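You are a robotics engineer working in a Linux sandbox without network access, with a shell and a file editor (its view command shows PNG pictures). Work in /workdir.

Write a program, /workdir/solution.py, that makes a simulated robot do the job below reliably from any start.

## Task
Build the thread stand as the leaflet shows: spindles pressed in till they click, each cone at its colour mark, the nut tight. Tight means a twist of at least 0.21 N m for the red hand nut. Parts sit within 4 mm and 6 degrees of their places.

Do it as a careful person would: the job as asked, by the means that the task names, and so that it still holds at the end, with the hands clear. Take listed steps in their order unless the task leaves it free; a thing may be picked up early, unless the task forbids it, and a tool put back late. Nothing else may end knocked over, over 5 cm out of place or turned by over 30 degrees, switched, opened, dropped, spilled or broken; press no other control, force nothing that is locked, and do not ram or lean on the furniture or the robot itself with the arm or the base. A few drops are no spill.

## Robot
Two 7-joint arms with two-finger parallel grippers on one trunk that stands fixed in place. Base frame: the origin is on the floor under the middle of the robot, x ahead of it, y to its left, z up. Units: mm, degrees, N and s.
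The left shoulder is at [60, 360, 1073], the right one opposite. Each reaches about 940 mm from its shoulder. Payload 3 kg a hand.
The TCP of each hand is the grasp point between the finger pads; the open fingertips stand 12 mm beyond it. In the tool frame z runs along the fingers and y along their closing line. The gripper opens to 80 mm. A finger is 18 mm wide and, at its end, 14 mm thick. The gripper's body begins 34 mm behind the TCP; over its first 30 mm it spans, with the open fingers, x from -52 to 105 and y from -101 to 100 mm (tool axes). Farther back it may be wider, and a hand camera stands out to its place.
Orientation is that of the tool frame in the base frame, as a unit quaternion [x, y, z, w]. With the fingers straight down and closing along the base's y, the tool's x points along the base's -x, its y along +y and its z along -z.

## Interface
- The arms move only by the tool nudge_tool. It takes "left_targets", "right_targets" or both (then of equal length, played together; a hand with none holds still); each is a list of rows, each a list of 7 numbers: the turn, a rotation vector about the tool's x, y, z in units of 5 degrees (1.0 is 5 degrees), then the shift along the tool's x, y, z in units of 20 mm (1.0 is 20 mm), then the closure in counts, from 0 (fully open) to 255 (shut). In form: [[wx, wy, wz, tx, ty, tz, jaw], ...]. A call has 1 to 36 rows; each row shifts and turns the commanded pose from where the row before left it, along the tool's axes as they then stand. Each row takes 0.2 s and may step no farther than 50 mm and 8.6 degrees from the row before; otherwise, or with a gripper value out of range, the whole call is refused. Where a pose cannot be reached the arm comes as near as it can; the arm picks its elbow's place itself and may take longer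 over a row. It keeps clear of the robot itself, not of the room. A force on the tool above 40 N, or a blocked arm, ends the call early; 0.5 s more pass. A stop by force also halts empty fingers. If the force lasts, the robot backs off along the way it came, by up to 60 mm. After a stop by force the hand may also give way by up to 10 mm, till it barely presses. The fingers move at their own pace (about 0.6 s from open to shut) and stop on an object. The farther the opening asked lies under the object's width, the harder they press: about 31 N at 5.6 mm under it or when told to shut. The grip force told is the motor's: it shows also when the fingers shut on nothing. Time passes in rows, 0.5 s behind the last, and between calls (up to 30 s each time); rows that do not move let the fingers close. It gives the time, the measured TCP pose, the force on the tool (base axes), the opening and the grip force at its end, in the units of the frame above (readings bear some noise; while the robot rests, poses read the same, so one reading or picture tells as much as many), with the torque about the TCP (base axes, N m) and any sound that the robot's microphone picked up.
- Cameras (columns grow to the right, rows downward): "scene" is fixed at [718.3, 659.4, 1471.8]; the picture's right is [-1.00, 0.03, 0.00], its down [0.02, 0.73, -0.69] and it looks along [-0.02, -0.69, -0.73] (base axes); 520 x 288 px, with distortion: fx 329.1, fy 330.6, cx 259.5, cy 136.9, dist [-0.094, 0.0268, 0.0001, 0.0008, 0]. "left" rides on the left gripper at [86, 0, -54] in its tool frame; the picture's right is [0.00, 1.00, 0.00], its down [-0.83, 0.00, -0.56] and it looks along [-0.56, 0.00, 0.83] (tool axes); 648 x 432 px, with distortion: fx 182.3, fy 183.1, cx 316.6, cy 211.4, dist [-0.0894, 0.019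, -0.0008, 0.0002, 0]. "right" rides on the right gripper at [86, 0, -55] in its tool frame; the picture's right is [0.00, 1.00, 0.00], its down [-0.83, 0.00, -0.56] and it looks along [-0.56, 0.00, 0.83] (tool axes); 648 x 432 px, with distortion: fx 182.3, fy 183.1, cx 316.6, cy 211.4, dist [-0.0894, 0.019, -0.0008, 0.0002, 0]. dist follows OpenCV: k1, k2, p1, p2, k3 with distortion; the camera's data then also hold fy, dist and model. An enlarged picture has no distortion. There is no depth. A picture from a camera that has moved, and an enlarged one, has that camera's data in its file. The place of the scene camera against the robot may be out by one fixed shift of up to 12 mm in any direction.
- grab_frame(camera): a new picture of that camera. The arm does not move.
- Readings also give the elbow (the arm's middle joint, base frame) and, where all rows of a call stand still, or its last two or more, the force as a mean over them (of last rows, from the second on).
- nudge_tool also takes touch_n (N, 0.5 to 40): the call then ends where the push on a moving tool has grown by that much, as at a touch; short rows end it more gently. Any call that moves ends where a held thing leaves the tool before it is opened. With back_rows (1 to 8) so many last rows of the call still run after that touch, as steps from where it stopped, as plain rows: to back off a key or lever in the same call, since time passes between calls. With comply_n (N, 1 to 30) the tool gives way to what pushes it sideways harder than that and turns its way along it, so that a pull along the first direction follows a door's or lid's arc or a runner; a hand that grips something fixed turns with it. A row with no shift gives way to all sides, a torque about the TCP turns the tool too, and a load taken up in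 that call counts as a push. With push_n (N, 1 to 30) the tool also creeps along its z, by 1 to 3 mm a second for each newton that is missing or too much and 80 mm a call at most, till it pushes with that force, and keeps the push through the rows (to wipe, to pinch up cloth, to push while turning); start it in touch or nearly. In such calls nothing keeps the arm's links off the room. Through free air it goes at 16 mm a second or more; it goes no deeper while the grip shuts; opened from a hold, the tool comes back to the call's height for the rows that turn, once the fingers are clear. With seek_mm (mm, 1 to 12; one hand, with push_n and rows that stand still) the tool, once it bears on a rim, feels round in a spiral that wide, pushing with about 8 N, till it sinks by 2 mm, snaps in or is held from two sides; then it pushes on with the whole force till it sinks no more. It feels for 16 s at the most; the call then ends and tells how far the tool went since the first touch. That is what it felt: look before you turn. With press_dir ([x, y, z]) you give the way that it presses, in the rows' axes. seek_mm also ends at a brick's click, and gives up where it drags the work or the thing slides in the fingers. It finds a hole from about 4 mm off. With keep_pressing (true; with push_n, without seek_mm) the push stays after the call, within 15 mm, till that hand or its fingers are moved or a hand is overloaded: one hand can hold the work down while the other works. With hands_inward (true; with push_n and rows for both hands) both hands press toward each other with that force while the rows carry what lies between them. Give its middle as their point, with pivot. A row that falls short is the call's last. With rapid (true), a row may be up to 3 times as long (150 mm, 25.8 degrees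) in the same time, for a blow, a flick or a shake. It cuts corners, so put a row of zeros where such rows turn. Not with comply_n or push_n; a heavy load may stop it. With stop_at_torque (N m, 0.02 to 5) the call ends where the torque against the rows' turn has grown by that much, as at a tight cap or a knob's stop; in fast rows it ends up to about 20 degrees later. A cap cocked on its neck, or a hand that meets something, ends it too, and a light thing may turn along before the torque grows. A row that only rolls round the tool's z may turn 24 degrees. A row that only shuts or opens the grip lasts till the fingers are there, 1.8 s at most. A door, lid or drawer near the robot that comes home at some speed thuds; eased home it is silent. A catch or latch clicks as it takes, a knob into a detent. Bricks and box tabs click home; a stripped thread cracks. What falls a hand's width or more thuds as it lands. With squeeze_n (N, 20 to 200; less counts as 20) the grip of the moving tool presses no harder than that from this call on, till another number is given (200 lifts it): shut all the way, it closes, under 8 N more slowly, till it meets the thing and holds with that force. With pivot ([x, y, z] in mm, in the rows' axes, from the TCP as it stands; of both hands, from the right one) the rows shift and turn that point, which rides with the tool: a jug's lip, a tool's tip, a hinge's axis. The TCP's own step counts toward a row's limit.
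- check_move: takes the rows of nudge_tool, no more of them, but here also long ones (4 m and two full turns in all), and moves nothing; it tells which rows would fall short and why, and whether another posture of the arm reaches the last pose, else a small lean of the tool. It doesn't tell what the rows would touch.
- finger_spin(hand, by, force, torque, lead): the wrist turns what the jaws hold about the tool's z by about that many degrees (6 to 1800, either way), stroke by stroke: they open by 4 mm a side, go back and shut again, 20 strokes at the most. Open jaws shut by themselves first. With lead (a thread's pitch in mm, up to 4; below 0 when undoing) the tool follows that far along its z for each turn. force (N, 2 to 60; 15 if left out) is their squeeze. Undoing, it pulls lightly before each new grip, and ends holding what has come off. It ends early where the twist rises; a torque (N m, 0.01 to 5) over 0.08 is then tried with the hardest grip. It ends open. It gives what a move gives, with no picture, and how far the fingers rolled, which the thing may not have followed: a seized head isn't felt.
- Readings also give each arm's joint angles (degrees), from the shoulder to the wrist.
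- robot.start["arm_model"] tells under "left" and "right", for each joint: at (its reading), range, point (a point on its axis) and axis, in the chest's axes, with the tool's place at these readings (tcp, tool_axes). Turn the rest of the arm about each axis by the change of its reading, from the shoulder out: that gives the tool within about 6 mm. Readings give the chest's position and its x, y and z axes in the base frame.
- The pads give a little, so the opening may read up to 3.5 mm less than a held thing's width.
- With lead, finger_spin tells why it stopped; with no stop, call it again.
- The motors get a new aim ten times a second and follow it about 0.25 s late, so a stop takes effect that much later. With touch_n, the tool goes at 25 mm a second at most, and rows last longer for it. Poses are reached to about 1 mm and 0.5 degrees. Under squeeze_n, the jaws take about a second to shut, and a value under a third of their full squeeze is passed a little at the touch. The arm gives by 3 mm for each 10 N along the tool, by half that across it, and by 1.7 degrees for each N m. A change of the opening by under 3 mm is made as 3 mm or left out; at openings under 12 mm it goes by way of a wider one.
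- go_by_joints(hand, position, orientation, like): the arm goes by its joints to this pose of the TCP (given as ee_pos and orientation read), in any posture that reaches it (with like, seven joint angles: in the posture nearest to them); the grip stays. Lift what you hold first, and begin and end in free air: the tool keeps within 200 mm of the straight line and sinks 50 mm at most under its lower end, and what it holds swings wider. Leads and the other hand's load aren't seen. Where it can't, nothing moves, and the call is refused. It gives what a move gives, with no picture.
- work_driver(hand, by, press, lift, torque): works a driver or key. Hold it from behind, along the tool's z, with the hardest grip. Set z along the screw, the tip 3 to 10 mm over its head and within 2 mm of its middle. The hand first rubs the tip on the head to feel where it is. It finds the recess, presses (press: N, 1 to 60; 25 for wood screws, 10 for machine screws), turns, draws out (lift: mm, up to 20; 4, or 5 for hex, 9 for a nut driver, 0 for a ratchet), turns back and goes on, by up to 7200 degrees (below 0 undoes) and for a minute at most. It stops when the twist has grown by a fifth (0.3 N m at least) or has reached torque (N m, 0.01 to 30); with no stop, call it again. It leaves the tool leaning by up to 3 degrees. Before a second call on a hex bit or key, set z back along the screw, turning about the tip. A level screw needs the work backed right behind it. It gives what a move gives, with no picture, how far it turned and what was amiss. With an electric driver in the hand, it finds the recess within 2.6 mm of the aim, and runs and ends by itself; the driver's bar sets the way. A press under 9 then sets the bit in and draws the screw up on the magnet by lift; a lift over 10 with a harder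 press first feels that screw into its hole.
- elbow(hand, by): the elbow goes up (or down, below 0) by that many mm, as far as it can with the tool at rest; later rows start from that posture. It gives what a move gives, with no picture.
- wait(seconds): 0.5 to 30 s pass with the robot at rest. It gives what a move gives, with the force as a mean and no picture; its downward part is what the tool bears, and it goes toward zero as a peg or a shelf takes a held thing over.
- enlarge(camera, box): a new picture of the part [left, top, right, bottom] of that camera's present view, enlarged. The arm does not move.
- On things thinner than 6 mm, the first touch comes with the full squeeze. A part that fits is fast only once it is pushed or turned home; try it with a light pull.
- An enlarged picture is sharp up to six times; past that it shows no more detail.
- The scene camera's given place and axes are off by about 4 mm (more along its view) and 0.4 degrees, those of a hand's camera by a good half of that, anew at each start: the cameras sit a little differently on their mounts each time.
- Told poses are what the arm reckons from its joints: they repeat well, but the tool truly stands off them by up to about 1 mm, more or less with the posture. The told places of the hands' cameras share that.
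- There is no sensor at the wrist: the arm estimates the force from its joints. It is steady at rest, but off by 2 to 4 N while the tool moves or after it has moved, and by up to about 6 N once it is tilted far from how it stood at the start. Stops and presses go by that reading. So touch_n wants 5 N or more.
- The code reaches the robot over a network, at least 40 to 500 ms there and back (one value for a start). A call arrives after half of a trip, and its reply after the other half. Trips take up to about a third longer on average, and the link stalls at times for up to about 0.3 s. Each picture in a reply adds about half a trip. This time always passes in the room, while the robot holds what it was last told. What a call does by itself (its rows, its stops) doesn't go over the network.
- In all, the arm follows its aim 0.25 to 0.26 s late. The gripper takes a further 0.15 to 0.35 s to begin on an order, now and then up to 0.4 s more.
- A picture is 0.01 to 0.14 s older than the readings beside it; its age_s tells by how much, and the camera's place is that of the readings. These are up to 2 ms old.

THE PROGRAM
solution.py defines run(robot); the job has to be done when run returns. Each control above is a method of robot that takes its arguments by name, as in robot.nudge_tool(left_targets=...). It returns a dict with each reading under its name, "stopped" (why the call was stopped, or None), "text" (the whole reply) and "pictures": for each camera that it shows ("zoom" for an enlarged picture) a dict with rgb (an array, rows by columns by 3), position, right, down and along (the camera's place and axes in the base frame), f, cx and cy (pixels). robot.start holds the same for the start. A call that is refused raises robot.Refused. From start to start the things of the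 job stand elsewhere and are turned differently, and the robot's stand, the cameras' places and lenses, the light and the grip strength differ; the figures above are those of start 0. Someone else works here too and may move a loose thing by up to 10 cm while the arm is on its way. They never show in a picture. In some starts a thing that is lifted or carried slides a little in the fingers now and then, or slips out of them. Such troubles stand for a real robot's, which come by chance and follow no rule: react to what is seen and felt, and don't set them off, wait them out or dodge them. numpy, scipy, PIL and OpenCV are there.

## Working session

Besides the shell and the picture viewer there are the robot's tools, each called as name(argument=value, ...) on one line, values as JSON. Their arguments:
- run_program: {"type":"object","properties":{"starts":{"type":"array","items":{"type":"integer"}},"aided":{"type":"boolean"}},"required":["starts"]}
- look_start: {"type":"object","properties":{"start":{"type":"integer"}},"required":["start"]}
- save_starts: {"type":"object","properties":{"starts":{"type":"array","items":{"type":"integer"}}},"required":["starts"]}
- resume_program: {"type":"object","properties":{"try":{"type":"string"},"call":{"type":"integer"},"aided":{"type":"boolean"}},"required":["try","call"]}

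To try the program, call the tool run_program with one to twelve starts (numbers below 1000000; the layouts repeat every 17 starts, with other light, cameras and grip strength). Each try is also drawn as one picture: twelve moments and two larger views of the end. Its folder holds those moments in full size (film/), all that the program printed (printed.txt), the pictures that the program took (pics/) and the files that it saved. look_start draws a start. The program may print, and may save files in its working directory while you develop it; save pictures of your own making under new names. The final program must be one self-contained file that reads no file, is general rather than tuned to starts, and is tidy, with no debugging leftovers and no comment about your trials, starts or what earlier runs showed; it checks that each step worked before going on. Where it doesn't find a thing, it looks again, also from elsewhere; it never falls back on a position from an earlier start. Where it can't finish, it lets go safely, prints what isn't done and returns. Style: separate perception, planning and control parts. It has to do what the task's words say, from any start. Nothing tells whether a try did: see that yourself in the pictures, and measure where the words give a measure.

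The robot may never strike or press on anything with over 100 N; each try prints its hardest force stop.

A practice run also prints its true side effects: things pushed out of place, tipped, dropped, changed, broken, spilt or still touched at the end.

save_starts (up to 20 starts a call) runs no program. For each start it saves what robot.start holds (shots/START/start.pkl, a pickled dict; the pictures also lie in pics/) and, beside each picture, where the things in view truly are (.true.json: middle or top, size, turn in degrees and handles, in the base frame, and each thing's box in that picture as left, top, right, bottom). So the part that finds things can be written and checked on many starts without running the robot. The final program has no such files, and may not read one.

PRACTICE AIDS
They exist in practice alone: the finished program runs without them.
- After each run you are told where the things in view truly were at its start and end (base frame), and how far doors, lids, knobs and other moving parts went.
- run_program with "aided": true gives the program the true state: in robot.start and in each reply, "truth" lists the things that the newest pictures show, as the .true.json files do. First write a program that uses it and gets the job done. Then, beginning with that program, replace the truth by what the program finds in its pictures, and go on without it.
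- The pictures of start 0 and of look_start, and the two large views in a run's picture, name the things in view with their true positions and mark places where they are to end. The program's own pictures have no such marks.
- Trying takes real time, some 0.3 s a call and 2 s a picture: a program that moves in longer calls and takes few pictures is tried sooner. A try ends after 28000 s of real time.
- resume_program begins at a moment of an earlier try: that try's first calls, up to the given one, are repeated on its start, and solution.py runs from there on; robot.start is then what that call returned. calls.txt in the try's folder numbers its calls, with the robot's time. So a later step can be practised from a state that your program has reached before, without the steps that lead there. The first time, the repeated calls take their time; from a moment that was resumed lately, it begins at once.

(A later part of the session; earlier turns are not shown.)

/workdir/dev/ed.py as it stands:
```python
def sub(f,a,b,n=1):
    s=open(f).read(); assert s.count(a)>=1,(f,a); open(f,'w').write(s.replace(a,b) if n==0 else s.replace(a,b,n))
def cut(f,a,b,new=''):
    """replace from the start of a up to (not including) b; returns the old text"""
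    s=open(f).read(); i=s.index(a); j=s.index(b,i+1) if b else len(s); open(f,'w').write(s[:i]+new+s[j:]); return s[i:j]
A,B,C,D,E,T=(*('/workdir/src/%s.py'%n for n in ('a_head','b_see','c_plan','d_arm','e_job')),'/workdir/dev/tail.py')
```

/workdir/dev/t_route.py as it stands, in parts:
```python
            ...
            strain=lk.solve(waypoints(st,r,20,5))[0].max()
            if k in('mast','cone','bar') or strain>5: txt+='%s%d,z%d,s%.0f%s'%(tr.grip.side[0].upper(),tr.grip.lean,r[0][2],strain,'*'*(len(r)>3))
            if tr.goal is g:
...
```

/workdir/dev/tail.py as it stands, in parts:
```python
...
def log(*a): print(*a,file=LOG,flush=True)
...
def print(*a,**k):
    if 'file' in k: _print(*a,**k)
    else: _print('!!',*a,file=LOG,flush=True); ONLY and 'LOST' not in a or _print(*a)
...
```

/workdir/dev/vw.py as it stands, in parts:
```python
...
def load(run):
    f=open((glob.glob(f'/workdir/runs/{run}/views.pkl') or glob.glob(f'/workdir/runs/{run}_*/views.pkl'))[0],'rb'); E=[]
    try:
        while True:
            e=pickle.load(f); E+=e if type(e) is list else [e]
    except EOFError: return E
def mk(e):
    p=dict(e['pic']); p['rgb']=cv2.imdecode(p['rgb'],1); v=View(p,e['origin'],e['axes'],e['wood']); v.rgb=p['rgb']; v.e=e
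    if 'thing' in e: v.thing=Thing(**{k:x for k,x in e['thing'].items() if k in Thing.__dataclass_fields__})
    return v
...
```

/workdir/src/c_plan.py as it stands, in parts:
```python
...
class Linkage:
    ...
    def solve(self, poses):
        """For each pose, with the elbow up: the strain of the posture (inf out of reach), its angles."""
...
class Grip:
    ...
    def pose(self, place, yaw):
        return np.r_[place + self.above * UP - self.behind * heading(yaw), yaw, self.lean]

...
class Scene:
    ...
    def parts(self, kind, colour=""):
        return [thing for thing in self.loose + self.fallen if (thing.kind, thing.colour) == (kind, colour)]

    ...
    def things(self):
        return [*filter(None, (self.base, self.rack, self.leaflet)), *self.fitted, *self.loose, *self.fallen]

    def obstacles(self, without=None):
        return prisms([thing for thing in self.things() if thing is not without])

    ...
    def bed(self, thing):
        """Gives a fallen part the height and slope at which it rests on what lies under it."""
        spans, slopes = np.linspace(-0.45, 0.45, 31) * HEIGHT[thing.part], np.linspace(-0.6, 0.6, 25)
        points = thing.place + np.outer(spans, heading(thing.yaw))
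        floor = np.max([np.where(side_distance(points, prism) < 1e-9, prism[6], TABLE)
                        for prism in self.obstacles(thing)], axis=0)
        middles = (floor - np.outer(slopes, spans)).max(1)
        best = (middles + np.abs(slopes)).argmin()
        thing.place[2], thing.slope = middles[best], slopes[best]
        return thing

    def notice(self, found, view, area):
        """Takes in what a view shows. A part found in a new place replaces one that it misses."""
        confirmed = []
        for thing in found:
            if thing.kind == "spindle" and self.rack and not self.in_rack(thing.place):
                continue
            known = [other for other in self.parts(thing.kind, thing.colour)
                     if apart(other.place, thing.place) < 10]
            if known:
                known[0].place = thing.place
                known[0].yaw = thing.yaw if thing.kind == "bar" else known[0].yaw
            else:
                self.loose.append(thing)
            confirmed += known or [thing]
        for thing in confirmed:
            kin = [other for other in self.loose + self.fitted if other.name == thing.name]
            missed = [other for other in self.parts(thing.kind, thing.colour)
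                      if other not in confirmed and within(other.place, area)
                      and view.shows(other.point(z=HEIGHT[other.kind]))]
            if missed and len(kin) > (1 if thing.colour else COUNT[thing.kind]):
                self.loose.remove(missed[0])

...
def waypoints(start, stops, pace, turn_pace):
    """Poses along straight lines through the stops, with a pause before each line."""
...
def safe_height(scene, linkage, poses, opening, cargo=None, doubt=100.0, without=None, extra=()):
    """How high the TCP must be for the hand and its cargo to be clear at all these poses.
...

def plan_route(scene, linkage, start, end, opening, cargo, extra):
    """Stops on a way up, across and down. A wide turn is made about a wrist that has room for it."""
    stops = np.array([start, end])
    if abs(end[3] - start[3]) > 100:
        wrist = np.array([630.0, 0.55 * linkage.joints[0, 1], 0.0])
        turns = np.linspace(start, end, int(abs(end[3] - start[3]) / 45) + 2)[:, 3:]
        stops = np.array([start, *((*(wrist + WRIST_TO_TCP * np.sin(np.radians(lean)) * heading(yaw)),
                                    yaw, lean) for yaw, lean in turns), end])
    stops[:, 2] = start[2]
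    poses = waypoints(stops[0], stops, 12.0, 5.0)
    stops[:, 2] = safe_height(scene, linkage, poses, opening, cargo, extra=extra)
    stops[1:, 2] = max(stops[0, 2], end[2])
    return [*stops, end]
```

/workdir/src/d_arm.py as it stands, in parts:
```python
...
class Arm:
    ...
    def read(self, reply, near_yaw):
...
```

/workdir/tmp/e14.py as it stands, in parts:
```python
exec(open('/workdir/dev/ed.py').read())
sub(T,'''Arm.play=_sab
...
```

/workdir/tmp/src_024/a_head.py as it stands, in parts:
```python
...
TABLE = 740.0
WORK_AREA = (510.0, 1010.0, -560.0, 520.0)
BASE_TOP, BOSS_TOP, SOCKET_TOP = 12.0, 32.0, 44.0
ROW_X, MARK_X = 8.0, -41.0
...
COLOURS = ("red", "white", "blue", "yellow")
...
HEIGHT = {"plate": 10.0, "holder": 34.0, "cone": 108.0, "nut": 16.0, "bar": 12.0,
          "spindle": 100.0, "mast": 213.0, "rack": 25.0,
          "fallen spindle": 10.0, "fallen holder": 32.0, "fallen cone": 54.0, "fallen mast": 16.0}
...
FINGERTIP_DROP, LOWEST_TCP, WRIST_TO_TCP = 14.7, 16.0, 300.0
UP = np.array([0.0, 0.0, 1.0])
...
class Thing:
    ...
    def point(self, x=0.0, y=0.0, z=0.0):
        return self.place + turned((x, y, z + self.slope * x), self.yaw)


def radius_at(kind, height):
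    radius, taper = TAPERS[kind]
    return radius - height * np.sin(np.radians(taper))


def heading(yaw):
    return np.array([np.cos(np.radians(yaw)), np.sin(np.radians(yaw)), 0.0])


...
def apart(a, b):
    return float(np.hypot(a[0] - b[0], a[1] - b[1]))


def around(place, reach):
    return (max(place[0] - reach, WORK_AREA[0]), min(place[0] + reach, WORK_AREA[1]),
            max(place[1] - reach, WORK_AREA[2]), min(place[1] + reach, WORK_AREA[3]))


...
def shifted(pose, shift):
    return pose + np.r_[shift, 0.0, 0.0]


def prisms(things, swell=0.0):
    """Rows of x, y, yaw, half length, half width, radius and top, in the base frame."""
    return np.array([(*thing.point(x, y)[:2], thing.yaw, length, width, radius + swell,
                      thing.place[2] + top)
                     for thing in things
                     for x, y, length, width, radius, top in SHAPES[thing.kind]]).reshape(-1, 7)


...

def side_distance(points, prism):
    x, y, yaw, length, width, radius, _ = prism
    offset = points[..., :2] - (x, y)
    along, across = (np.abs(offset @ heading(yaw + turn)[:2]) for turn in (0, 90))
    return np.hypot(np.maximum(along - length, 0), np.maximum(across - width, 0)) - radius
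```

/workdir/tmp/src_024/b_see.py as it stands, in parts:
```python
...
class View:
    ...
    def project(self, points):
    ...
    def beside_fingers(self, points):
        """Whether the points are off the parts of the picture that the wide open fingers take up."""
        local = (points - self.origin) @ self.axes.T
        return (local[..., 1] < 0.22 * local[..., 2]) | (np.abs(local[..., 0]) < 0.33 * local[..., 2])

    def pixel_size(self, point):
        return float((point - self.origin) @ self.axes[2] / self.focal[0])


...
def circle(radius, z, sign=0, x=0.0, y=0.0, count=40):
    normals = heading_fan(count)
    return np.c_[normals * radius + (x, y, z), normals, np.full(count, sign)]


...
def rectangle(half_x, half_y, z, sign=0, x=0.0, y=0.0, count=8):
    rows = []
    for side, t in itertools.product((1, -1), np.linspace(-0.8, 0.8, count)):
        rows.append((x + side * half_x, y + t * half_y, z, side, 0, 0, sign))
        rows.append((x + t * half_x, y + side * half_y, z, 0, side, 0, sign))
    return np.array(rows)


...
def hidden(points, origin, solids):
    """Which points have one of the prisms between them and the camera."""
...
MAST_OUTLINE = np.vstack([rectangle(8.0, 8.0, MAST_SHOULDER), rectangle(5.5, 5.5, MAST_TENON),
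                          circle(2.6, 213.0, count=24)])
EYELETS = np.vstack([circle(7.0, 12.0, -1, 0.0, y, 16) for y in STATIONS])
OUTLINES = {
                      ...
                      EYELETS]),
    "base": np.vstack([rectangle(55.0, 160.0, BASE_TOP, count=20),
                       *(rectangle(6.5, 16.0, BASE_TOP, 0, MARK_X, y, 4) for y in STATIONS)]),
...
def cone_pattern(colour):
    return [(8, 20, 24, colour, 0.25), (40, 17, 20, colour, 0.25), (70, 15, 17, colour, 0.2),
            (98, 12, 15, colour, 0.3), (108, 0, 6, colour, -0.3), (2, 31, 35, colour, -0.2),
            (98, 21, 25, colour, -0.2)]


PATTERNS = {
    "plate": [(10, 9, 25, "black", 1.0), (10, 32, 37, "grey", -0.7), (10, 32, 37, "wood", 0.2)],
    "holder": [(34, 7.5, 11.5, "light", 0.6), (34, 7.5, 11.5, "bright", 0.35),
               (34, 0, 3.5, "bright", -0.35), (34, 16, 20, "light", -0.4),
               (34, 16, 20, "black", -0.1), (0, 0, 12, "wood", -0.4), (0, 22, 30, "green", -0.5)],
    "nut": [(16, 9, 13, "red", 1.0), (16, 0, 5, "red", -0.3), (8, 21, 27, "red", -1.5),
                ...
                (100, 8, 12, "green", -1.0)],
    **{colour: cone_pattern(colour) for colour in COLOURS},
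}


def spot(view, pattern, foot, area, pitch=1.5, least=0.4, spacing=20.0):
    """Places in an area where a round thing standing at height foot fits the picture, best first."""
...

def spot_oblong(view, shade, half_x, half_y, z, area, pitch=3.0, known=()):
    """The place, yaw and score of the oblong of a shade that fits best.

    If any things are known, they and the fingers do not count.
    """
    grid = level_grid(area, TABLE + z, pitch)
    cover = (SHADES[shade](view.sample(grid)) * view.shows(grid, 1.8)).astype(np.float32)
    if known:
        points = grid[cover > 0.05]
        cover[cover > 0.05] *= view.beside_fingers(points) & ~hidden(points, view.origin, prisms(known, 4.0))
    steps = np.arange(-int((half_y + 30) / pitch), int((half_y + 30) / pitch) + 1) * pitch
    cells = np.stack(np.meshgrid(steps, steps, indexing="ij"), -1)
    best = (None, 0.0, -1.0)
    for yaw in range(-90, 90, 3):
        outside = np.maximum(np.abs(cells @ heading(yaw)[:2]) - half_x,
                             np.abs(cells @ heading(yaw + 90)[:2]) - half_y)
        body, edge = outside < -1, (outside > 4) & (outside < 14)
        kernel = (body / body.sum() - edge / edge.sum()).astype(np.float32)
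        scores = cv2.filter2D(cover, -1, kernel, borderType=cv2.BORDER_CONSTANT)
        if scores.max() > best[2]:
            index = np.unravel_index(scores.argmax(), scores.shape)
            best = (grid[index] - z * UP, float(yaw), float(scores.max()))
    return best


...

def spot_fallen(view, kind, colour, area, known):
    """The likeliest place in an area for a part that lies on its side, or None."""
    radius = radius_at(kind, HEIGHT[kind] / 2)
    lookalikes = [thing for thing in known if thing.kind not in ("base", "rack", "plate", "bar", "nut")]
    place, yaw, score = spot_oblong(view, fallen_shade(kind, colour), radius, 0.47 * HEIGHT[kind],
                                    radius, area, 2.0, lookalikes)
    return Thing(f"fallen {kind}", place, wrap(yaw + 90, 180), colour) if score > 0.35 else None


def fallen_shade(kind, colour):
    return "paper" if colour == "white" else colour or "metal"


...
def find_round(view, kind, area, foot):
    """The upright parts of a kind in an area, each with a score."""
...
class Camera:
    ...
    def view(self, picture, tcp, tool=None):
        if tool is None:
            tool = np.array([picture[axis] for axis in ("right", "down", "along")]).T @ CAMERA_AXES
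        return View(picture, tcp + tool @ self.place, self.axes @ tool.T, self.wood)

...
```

View /workdir/tmp/m.png

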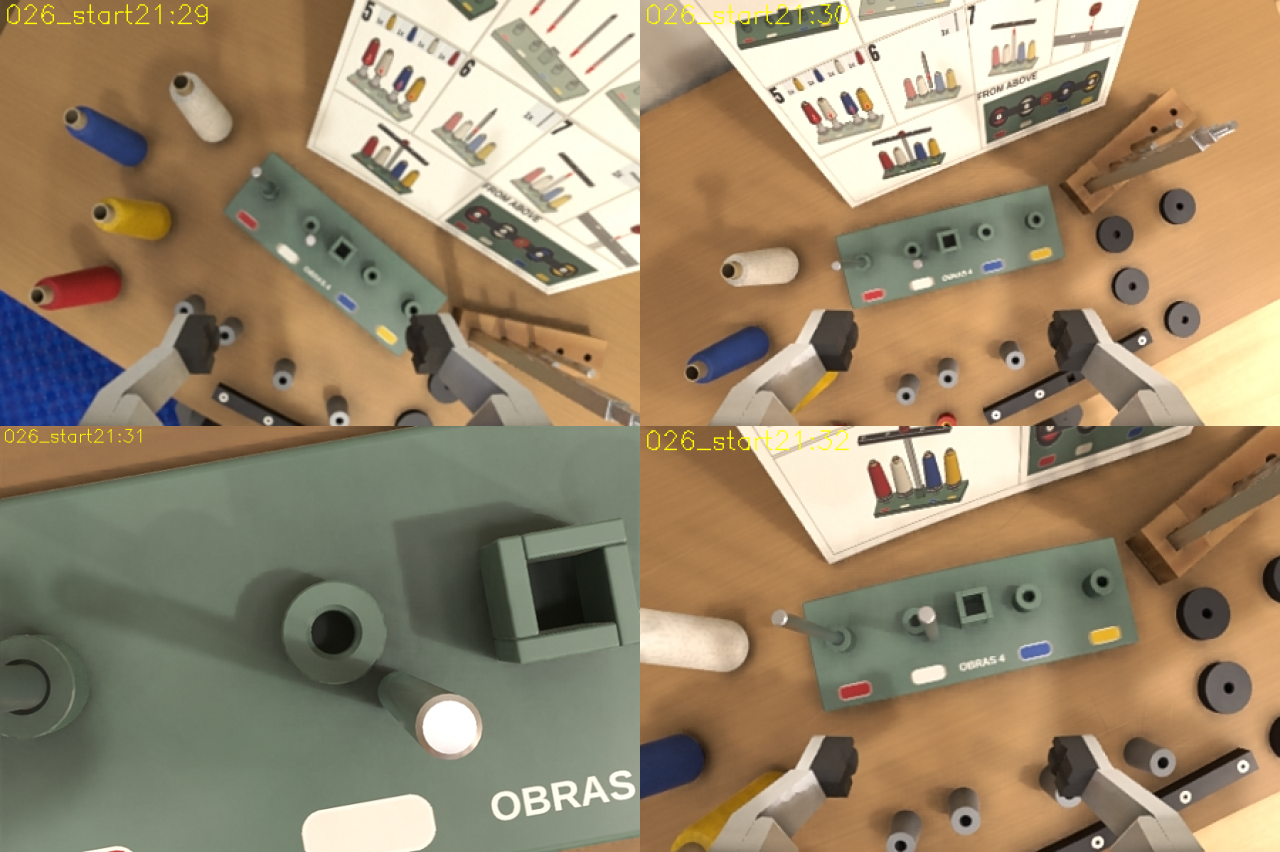

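```bash
cd /workdir && cp -r src tmp/src_027 && cat > tmp/e15.py <<'EOF'
exec(open('/workdir/dev/ed.py').read())
sub(A,"BASE_TOP, BOSS_TOP, SOCKET_TOP = 12.0, 32.0, 44.0","BASE_TOP, BOSS_TOP, SOCKET_TOP = 16.0, 32.0, 44.0")
sub(B,"rectangle(55.0, 160.0, BASE_TOP, count=20)","rectangle(55.0, 160.0, BASE_TOP - 2, count=20)")
sub(A,"""def side_distance(points, prism):""","""def floor(points, solids):
    \"\"\"The height of what lies under each point: the top of a prism, or else the table.\"\"\"
    return np.max([np.where(side_distance(points, prism) < 1e-9, prism[6], TABLE) for prism in solids], 0)


def side_distance(points, prism):""")
cut(C,"        floor = np.max([np.where","        best = (middles","""        middles = (floor(points, self.obstacles(thing)) - np.outer(slopes, spans)).max(1)
""")
EOF
python3 tmp/e15.py
cat > dev/st.py <<'EOF'
import sys; _a=sys.argv; sys.argv=['x']
exec(open('/workdir/dev/vw.py').read()); sys.argv=_a
exec(''.join(open(f'/workdir/src/{n}.py').read() for n in ('c_plan','d_arm','e_job')))
def _rich(o):
    if type(o) is tuple and len(o)==3 and isinstance(o[0],str) and o[0]=='@':
        r=object.__new__(globals()[o[1]]); r.__dict__.update(_rich(o[2])); return r
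    if isinstance(o,dict): return {k:_rich(v) for k,v in o.items()}
    if type(o) in(list,tuple): return type(o)(_rich(v) for v in o)
    return o
def state(run,i):
    d=_rich(pickle.load(open(f'/workdir/runs/{run}/state_{i:02d}.pkl','rb')))
    return d['scene'],{k:a[0]['linkage'] for k,a in d['arms'].items()}
def step_of(run,call):
    s=None
    for l in open(f'/workdir/runs/{run}/log.txt'):
        if l.startswith('STEP') and int(l.split()[3])<=call: s=int(l.split()[1])
    return s
EOF
cat > tmp/t_up.py <<'EOF'
exec(open('/workdir/dev/st.py').read())
PAT=[(100,0,3.2,"light",0.8),(100,0,3.2,"bright",0.5),(100,7,11,"light",-1.2),(100,7,11,"bright",-0.3)]
def go(run,ids=None):
    for i,e in enumerate(load(run)):
        if e['pic'].get('dist') is None or (ids and i not in ids): continue
        s=step_of(run,e['call'])
        if s is None or s>3: continue
        v=mk(e); sc,L=state(run,s); solids=sc.obstacles(); out=[]
        rods=[t for t in sc.things() if t.kind in('spindle','mast')]
        tops=v.project([t.point(z=HEIGHT[t.kind]) for t in rods])
        for ledge in (0,10,16,25):
            for p,q in spot(v,PAT,TABLE+ledge,around(v.origin,250),1.5,0.45):
                if abs(floor(p,solids)-p[2])<3:
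                    d=np.linalg.norm(tops-v.project(p+100*UP),axis=1).min()*v.pixel_size(p+100*UP)
                    out.append('%s%d,%d,%d:%.2f'%('*'*bool(d<10),*p,q))
        print(run,i,int(v.origin[2]),' '.join(out))
go('026_start21',range(29,37))
for r in('025_start17','025_start22','025_start24','026_start19'): go(r)
EOF
python3 tmp/t_up.py | cut -c1-260
```

```text
026_start21 29 1108 621,53,740:1.17 689,89,740:0.79 893,-180,740:0.62 666,-61,740:0.62 894,-139,740:0.62 815,53,756:0.95 810,-103,756:0.69
026_start21 30 1125 623,-10,740:0.84 621,45,740:0.73 896,-190,740:0.69 684,-97,740:0.67 897,-142,740:0.66 813,51,756:0.81 *822,-229,765:0.68
026_start21 32 1000 905,-76,740:0.97 771,148,740:0.88 704,-12,740:0.86 672,16,740:0.71 905,-108,740:0.68 870,-117,740:0.65 873,-66,740:0.61 875,11,740:0.59 813,50,756:0.95 783,68,756:0.70 866,16,756:0.60
026_start21 34 1000 567,138,740:0.86 709,69,740:0.74 601,10,740:0.58 595,-53,740:0.51 703,36,740:0.48 631,79,740:0.46 613,70,740:0.45 627,129,740:0.45 565,129,756:0.87
026_start21 36 1096 625,80,740:0.62 625,371,740:0.61 660,37,740:0.58 676,127,740:0.57 678,176,740:0.57 777,121,740:0.56 813,53,756:0.86 874,152,756:0.55 871,59,756:0.55
025_start17 9 969 812,-449,740:0.84 *835,-300,765:1.01 824,-387,765:0.87 *830,-338,765:0.86 806,-375,765:0.55
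025_start17 14 965 793,-320,740:0.53 *837,-293,765:0.86 817,-398,765:0.76 826,-341,765:0.74 808,-330,765:0.62
025_start17 19 985 891,-149,740:0.75 743,-186,740:0.54 897,-168,740:0.49 *834,-323,765:0.89 812,-291,765:0.51 819,-362,765:0.51
025_start17 24 1048 817,-198,740:0.70 908,-103,740:0.68 890,-120,740:0.64 733,-159,740:0.58 716,-108,740:0.55 799,-54,756:0.59 *838,-279,765:0.94 808,-331,765:0.61
025_start22 9 974 995,-272,740:0.81 993,-242,740:0.74 962,-248,740:0.61 986,-207,740:0.61 962,-291,740:0.60 960,-210,740:0.59 962,-269,740:0.58 962,-315,740:0.50 *858,-323,765:1.02 873,-369,765:0.85 875,-423,765:0.83
025_start22 14 961 856,-473,740:0.60 978,-338,740:0.56 *871,-371,765:0.97 *867,-335,765:0.94 874,-416,765:0.64
025_start22 19 975 993,-260,740:0.91 993,-230,740:0.81 990,-158,740:0.65 984,-194,740:0.62 960,-272,740:0.61 999,-180,740:0.61 958,-225,740:0.60 958,-191,740:0.60 960,-246,740:0.58 873,-380,765:0.83 865,-326,765:0.78
025_start22 24 1045 1005,-240,740:0.89 1001,-128,740:0.81 1008,-158,740:0.68 971,-197,740:0.61 972,-221,740:0.58 972,-243,740:0.57 969,-150,740:0.57 *825,-198,740:0.56 968,-71,740:0.55 876,-347,765:0.84
025_start24 9 972 857,-405,740:1.00 854,-411,765:0.98 812,-446,765:0.84 *833,-429,765:0.69 *827,-392,765:0.63
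025_start24 14 960 918,-267,740:0.70 841,-359,765:0.79 807,-402,765:0.76 837,-336,765:0.53
025_start24 19 974 910,-179,740:0.68 911,-158,740:0.66 907,-206,740:0.65 916,-114,740:0.65 952,-104,740:0.58 937,-186,740:0.58 940,-156,740:0.56 937,-122,740:0.52 926,-213,740:0.51 836,-356,765:0.92 818,-306,765:0.73
025_start24 24 1058 922,-127,740:0.67 928,-64,740:0.65 921,-148,740:0.65 958,-46,740:0.64 918,-176,740:0.62 924,-106,740:0.57 762,-59,756:0.63 837,-329,765:0.89
026_start19 9 970 842,-447,740:0.75 821,-455,740:0.51 *864,-341,765:1.08 *870,-305,765:1.00 854,-387,765:0.74 837,-375,765:0.59
026_start19 14 966 929,-222,740:0.63 *874,-297,765:1.06 857,-342,765:0.60 856,-396,765:0.57
026_start19 19 984 930,-170,740:0.67 936,-197,740:0.61 948,-180,740:0.59 *869,-326,765:0.98 854,-360,765:0.50 849,-293,765:0.48
026_start19 24 1048 853,-198,740:0.85 825,-204,740:0.71 925,-99,740:0.68 915,-45,740:0.68 931,-131,740:0.61 921,-80,740:0.60 825,-233,740:0.60 721,-101,740:0.59 793,-60,756:0.87 *873,-281,765:0.96 856,-224,765:0.82 852,-330,765:0.62
```

```bash
cd /workdir && cat > tmp/e16.py <<'EOF'
exec(open('/workdir/dev/ed.py').read())
sub(B,"""    **{colour: cone_pattern(colour) for colour in COLOURS},
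}
""","""    "stray spindle": [(100, 0, 3.2, "light", 0.8), (100, 0, 3.2, "bright", 0.5),
                      (100, 7, 11, "light", -1.2), (100, 7, 11, "bright", -0.3)],
    "stray mast": [(213, 0, 3, "metal", 0.4), (200, 0, 5, "metal", 0.3), (189, 0, 7, "metal", 0.4),
                   (213, 9, 14, "metal", -0.4), (189, 15, 20, "metal", -0.6)],
    **{colour: cone_pattern(colour) for colour in COLOURS},
}
""")
sub(B,'''def spot_fallen(view, kind, colour, area, known):
    """The likeliest place in an area for a part that lies on its side, or None."""
    radius = radius_at(kind, HEIGHT[kind] / 2)
    lookalikes = [thing for thing in known if thing.kind not in ("base", "rack", "plate", "bar", "nut")]
    place, yaw, score = spot_oblong(view, fallen_shade(kind, colour), radius, 0.47 * HEIGHT[kind],
                                    radius, area, 2.0, lookalikes)
''','''def lookalikes(known):
    """The things that a search for a dropped part must not look at, as prisms."""
    return prisms([thing for thing in known if thing.kind not in ("base", "rack", "plate", "nut")], 4.0)


def spot_standing(view, kind, area, known):
    """The likeliest place in an area for a rod that has come down on its foot, or None."""
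    best, least = None, 0.6
    for ledge in (0.0, HEIGHT["plate"], BASE_TOP, HEIGHT["rack"]):
        for place, _ in spot(view, PATTERNS[f"stray {kind}"], TABLE + ledge, area, least=0.5):
            ray = place + HEIGHT[kind] * UP - view.origin
            beyond = view.origin + ray[None] * (TABLE - view.origin[2]) / ray[2]
            if (abs(floor(place, prisms(known)) - place[2]) < 3 and view.beside_fingers(beyond)
                    and not hidden(beyond, view.origin, lookalikes(known))):
                place, yaw, quality = fit_outline(view, ROD_TOPS[kind], place, 0.0, 3.0, 45.0 * (kind == "mast"))
                if quality > least:
                    best, least = Thing(kind, place, yaw), quality
    return best


def spot_fallen(view, kind, colour, area, known):
    """The likeliest place in an area for a part that lies on its side, or None."""
    radius = radius_at(kind, HEIGHT[kind] / 2)
    place, yaw, score = spot_oblong(view, fallen_shade(kind, colour), radius, 0.47 * HEIGHT[kind],
                                    radius, area, 2.0, lookalikes(known))
''')
sub(B,"def spot_oblong(view, shade, half_x, half_y, z, area, pitch=3.0, known=()):","def spot_oblong(view, shade, half_x, half_y, z, area, pitch=3.0, solids=()):")
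sub(B,"If any things are known, they and the fingers do not count.","If any prisms are given, they and the fingers do not count.")
sub(B,"    if known:\n        points = grid[cover > 0.05]","    if len(solids):\n        points = grid[cover > 0.05]")
sub(B,"~hidden(points, view.origin, prisms(known, 4.0))","~hidden(points, view.origin, solids)")
sub(B,'EYELETS = np.vstack','ROD_TOPS = {"spindle": circle(4.5, 100.0, -1), "mast": MAST_OUTLINE}\nEYELETS = np.vstack')
EOF
python3 tmp/e16.py
cat > tmp/t_up.py <<'EOF'
exec(open('/workdir/dev/st.py').read())
_fo=fit_outline; OUT=[]
def fit_outline(*a,**k):
    r=_fo(*a,**k); OUT.append('%d,%d,%d:%.2f'%(*r[0],r[2])); return r
def go(run,kind,ids=None,steps=range(4),drop=None):
    for i,e in enumerate(load(run)):
        if e['pic'].get('dist') is None or (ids and i not in ids): continue
        s=step_of(run,e['call'])
        if s not in steps: continue
        v=mk(e); sc,L=state(run,s); OUT.clear(); t0=time.time()
        r=spot_standing(v,kind,around(v.origin,250),[t for t in sc.things() if t.kind!=drop])
        print(run,i,int(v.origin[2]),bool(r),' '.join(OUT),'%.1fs'%(time.time()-t0))
go('026_start21','spindle',range(29,37))
for r in('025_start17','025_start22','025_start24','026_start19'): go(r,'spindle')
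print('no rack spindles known')
for r in('025_start17','025_start22','026_start19'): go(r,'spindle',drop='spindle')
EOF
python3 tmp/t_up.py | cut -c1-260
```

```text
026_start21 29 1108 True 814,53,756:0.79 0.7s
026_start21 30 1125 True 814,51,756:0.74 0.6s
026_start21 32 1000 True 813,51,756:0.79 783,68,756:0.61 0.6s
026_start21 34 1000 False 708,67,740:0.56 0.2s
026_start21 36 1096 True 776,119,740:0.55 812,53,756:0.74 0.4s
025_start17 9 969 False 815,-447,740:0.54 825,-387,765:0.54 0.2s
025_start17 14 965 False 817,-397,765:0.45 829,-341,765:0.40 0.3s
025_start17 19 985 False 810,-292,765:0.37 818,-362,765:0.36 0.3s
025_start17 24 1048 False 811,-330,765:0.34 0.3s
025_start22 9 974 True 872,-369,765:0.60 0.3s
025_start22 14 961 False 860,-472,740:0.37 876,-416,765:0.40 0.2s
025_start22 19 975 False 874,-379,765:0.54 0.3s
025_start22 24 1045 False 878,-346,765:0.54 0.4s
025_start24 9 972 True 856,-405,740:0.68 854,-412,765:0.48 812,-447,765:0.40 0.3s
025_start24 14 960 False 839,-356,765:0.45 803,-399,765:0.42 0.3s
025_start24 19 974 False 835,-356,765:0.45 0.5s
025_start24 24 1058 False 762,-58,756:0.58 838,-328,765:0.59 0.6s
026_start19 9 970 False 844,-446,740:0.51 817,-458,740:0.29 856,-388,765:0.50 0.3s
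026_start19 14 966 False 860,-342,765:0.41 858,-397,765:0.31 0.4s
026_start19 19 984 False  0.3s
026_start19 24 1048 False 826,-235,740:0.38 849,-331,765:0.38 0.5s
no rack spindles known
025_start17 9 969 False 815,-447,740:0.54 825,-387,765:0.54 0.4s
025_start17 14 965 False 817,-397,765:0.45 829,-341,765:0.40 0.4s
025_start17 19 985 True 834,-323,765:0.67 810,-292,765:0.37 818,-362,765:0.36 0.4s
025_start17 24 1048 True 838,-278,765:0.62 811,-330,765:0.34 0.5s
025_start22 9 974 True 872,-369,765:0.60 876,-423,765:0.52 866,-397,765:0.35 0.5s
025_start22 14 961 False 860,-472,740:0.37 876,-416,765:0.40 0.3s
025_start22 19 975 True 874,-379,765:0.54 863,-350,765:0.36 865,-325,765:0.61 0.5s
025_start22 24 1045 True 856,-308,765:0.77 878,-346,765:0.54 0.6s
026_start19 9 970 False 844,-446,740:0.51 817,-458,740:0.29 856,-388,765:0.50 0.3s
026_start19 14 966 True 873,-296,765:0.67 860,-342,765:0.41 858,-397,765:0.31 0.4s
026_start19 19 984 False 869,-325,765:0.55 0.4s
026_start19 24 1048 True 826,-235,740:0.38 873,-281,765:0.68 849,-331,765:0.38 0.5s
```

```bash
cd /workdir && cat > tmp/e17.py <<'EOF'
exec(open('/workdir/dev/ed.py').read())
sub(B,"    best, least = None, 0.6\n    for ledge","    best, least = None, 0.64\n    for ledge")
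cut(C,"def plan_route(",None,'''def crossings(linkage, start, end, laden):
    """Ways from over one pose to over another, with what each costs in mm of height.

    A wide turn is made about a wrist that has room for it. A part may go round what is tall.
    """
    if abs(end[3] - start[3]) > 100:
        wrist = np.array([630.0, 0.55 * linkage.joints[0, 1], 0.0])
        turns = np.linspace(start, end, int(abs(end[3] - start[3]) / 45) + 2)[:, 3:]
        return [(0.0, [start, *((*(wrist + WRIST_TO_TCP * np.sin(np.radians(lean)) * heading(yaw)), yaw, lean)
                                for yaw, lean in turns), end])]
    ways = [(0.0, [start, end])]
    for back in (40.0, 80.0, 120.0, 160.0) if laden else ():
        corners = [shifted(pose, -back * heading(pose[3])) for pose in (start, end)]
        ways += [(20 + 0.1 * back, [start, corners[0], end]), (25 + 0.1 * back, [start, *corners, end])]
    return ways


def plan_route(scene, linkage, start, end, opening, cargo, extra):
    """Stops on the lowest way up, across and down."""
    best, least = None, np.inf
    for cost, way in crossings(linkage, start, end, cargo is not None):
        stops = np.array(way)
        stops[:, 2] = start[2]
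        if cost + max(start[2], end[2]) > least:
            continue
        stops[:, 2] = safe_height(scene, linkage, waypoints(stops[0], stops, 12.0, 5.0), opening, cargo, extra=extra)
        stops[1:, 2] = max(stops[0, 2], end[2])
        if cost + stops[-1, 2] < least and (
                best is None or linkage.solve(waypoints(stops[0], stops, 40.0, 10.0))[0].max() < 10):
            best, least = stops, cost + stops[-1, 2]
    return [*best, end]


''')
EOF
python3 tmp/e17.py
sed -i "s/if k in('mast','cone','bar') or strain>5/if k in('mast','cone','bar','spindle') or strain>5 or r[0][2]>950/; s/'\*'\*(len(r)>3)/'*'*(len(r)-3)/" dev/t_route.py
for n in 0 1 2 3 4 5 6 7; do python3 dev/t_route.py $n & done; wait; nproc
```

```text
6 s:R50,z967,s0* s:R35,z951,s0* s:R50,z892,s1* s:R50,z892,s2* c:L35,z983,s0 c:L25,z984,s0 c:L20,z986,s0 c:L20,z1005,s0 m:R40,z993,s0** b:R40,z980,s0******
3 s:R40,z954,s0*>>L25,z966,s0 s:R40,z892,s0** s:R40,z901,s0* s:R50,z892,s2* c:L40,z984,s0 c:L35,z986,s0 c:L20,z986,s0 c:L25,z1006,s0 m:R40,z993,s0** b:R40,z980,s0******
1 s:R50,z954,s3* s:R25,z947,s0* s:R50,z892,s3* s:R50,z889,s2* c:L35,z983,s0 c:L25,z986,s0 c:L20,z986,s0 c:L20,z1008,s1 m:R40,z993,s0** b:L40,z980,s0*****
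5 s:R50,z964,s4* s:R25,z892,s0** s:R50,z892,s2* s:R50,z892,s2* c:L30,z985,s0 c:L35,z986,s0 c:L20,z986,s0 c:L20,z1009,s0 m:R40,z993,s0** b:L30,z980,s0******
0 s:R40,z963,s0 s:R35,z892,s0** s:R25,z901,s0* s:R35,z912,s1* c:R25,z984,s0 c:L25,z986,s0 c:L20,z986,s0 c:L20,z1007,s1 m:R40,z993,s0** b:L40,z980,s0******
4 s:R40,z975,s0>>L25,z950,s0 s:R40,z969,s0* s:R50,z892,s3** s:R50,z886,s3* c:L35,z979,s0 c:L25,z978,s0 c:L25,z986,s0 c:L20,z1009,s1 m:R40,z1100,s4 b:R40,z980,s0******
2 s:R35,z965,s0 s:R25,z892,s0** s:R25,z899,s0* s:R35,z899,s1* c:L35,z985,s0 c:L20,z986,s0 c:L20,z986,s0 c:L20,z979,s1 m:R40,z993,s0** b:L35,z980,s0******
7 s:R40,z978,s0* s:R25,z945,s0* s:R50,z892,s3* s:R50,z892,s3* c:L30,z986,s0 c:L25,z986,s0 c:L30,z986,s0 c:L20,z1007,s0 m:R40,z993,s0** b:R30,z980,s0******
2
```

```bash
cd /workdir && cat > tmp/t_ph.py <<'EOF'
exec(open('/workdir/dev/st.py').read())
import collections
for run in sorted(os.path.basename(d) for d in glob.glob('/workdir/runs/02[15]_*')):
    out=[]; n=0
    for i,e in enumerate(load(run)):
        if e['pic'].get('dist') is None: continue
        s=step_of(run,e['call'])
        if s is None or s>3: continue
        v=mk(e); sc,L=state(run,s); n+=1
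        for t,q in find_round(v,'spindle',around(sc.rack.place,170),745.):
            d=min(apart(t.place,sc.rack.point(y=h*45)) for h in range(-2,3)); r=min([apart(t.place,o.place) for o in sc.parts('spindle')]+[99])
            if d<25 and r>3: out.append('%d:d%.0f r%.0f q%.2f'%(i,d,r,q))
    print(run,n,out,flush=True)
EOF
python3 tmp/t_ph.py
```

```text
Traceback (most recent call last):
  File "/workdir/tmp/t_ph.py", line 11, in <module>
    d=min(apart(t.place,sc.rack.point(y=h*45)) for h in range(-2,3)); r=min([apart(t.place,o.place) for o in sc.parts('spindle')]+[99])
                                                                                                             ~~~~~~~~^^^^^^^^^^^
  File "<string>", line 208, in parts
AttributeError: 'Scene' object has no attribute 'fallen'
```

```bash
cd /workdir && sed -i "s/02\[15\]_/02[56]_/" tmp/t_ph.py && python3 tmp/t_ph.py
```

```text
025_start17 4 []
025_start22 4 []
025_start24 4 []
025_start26 4 []
025_start27 4 []
025_start29 19 []
025_start31 4 []
025_start33 4 []
026_start18 7 []
026_start19 4 []
026_start20 22 ['12:d12 r13 q1.79', '19:d12 r13 q1.79', '25:d13 r13 q1.78', '31:d12 r13 q1.79', '37:d12 r13 q1.79', '41:d11 r11 q1.91']
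026_start21 62 []
026_start23 7 []
026_start25 20 []
```

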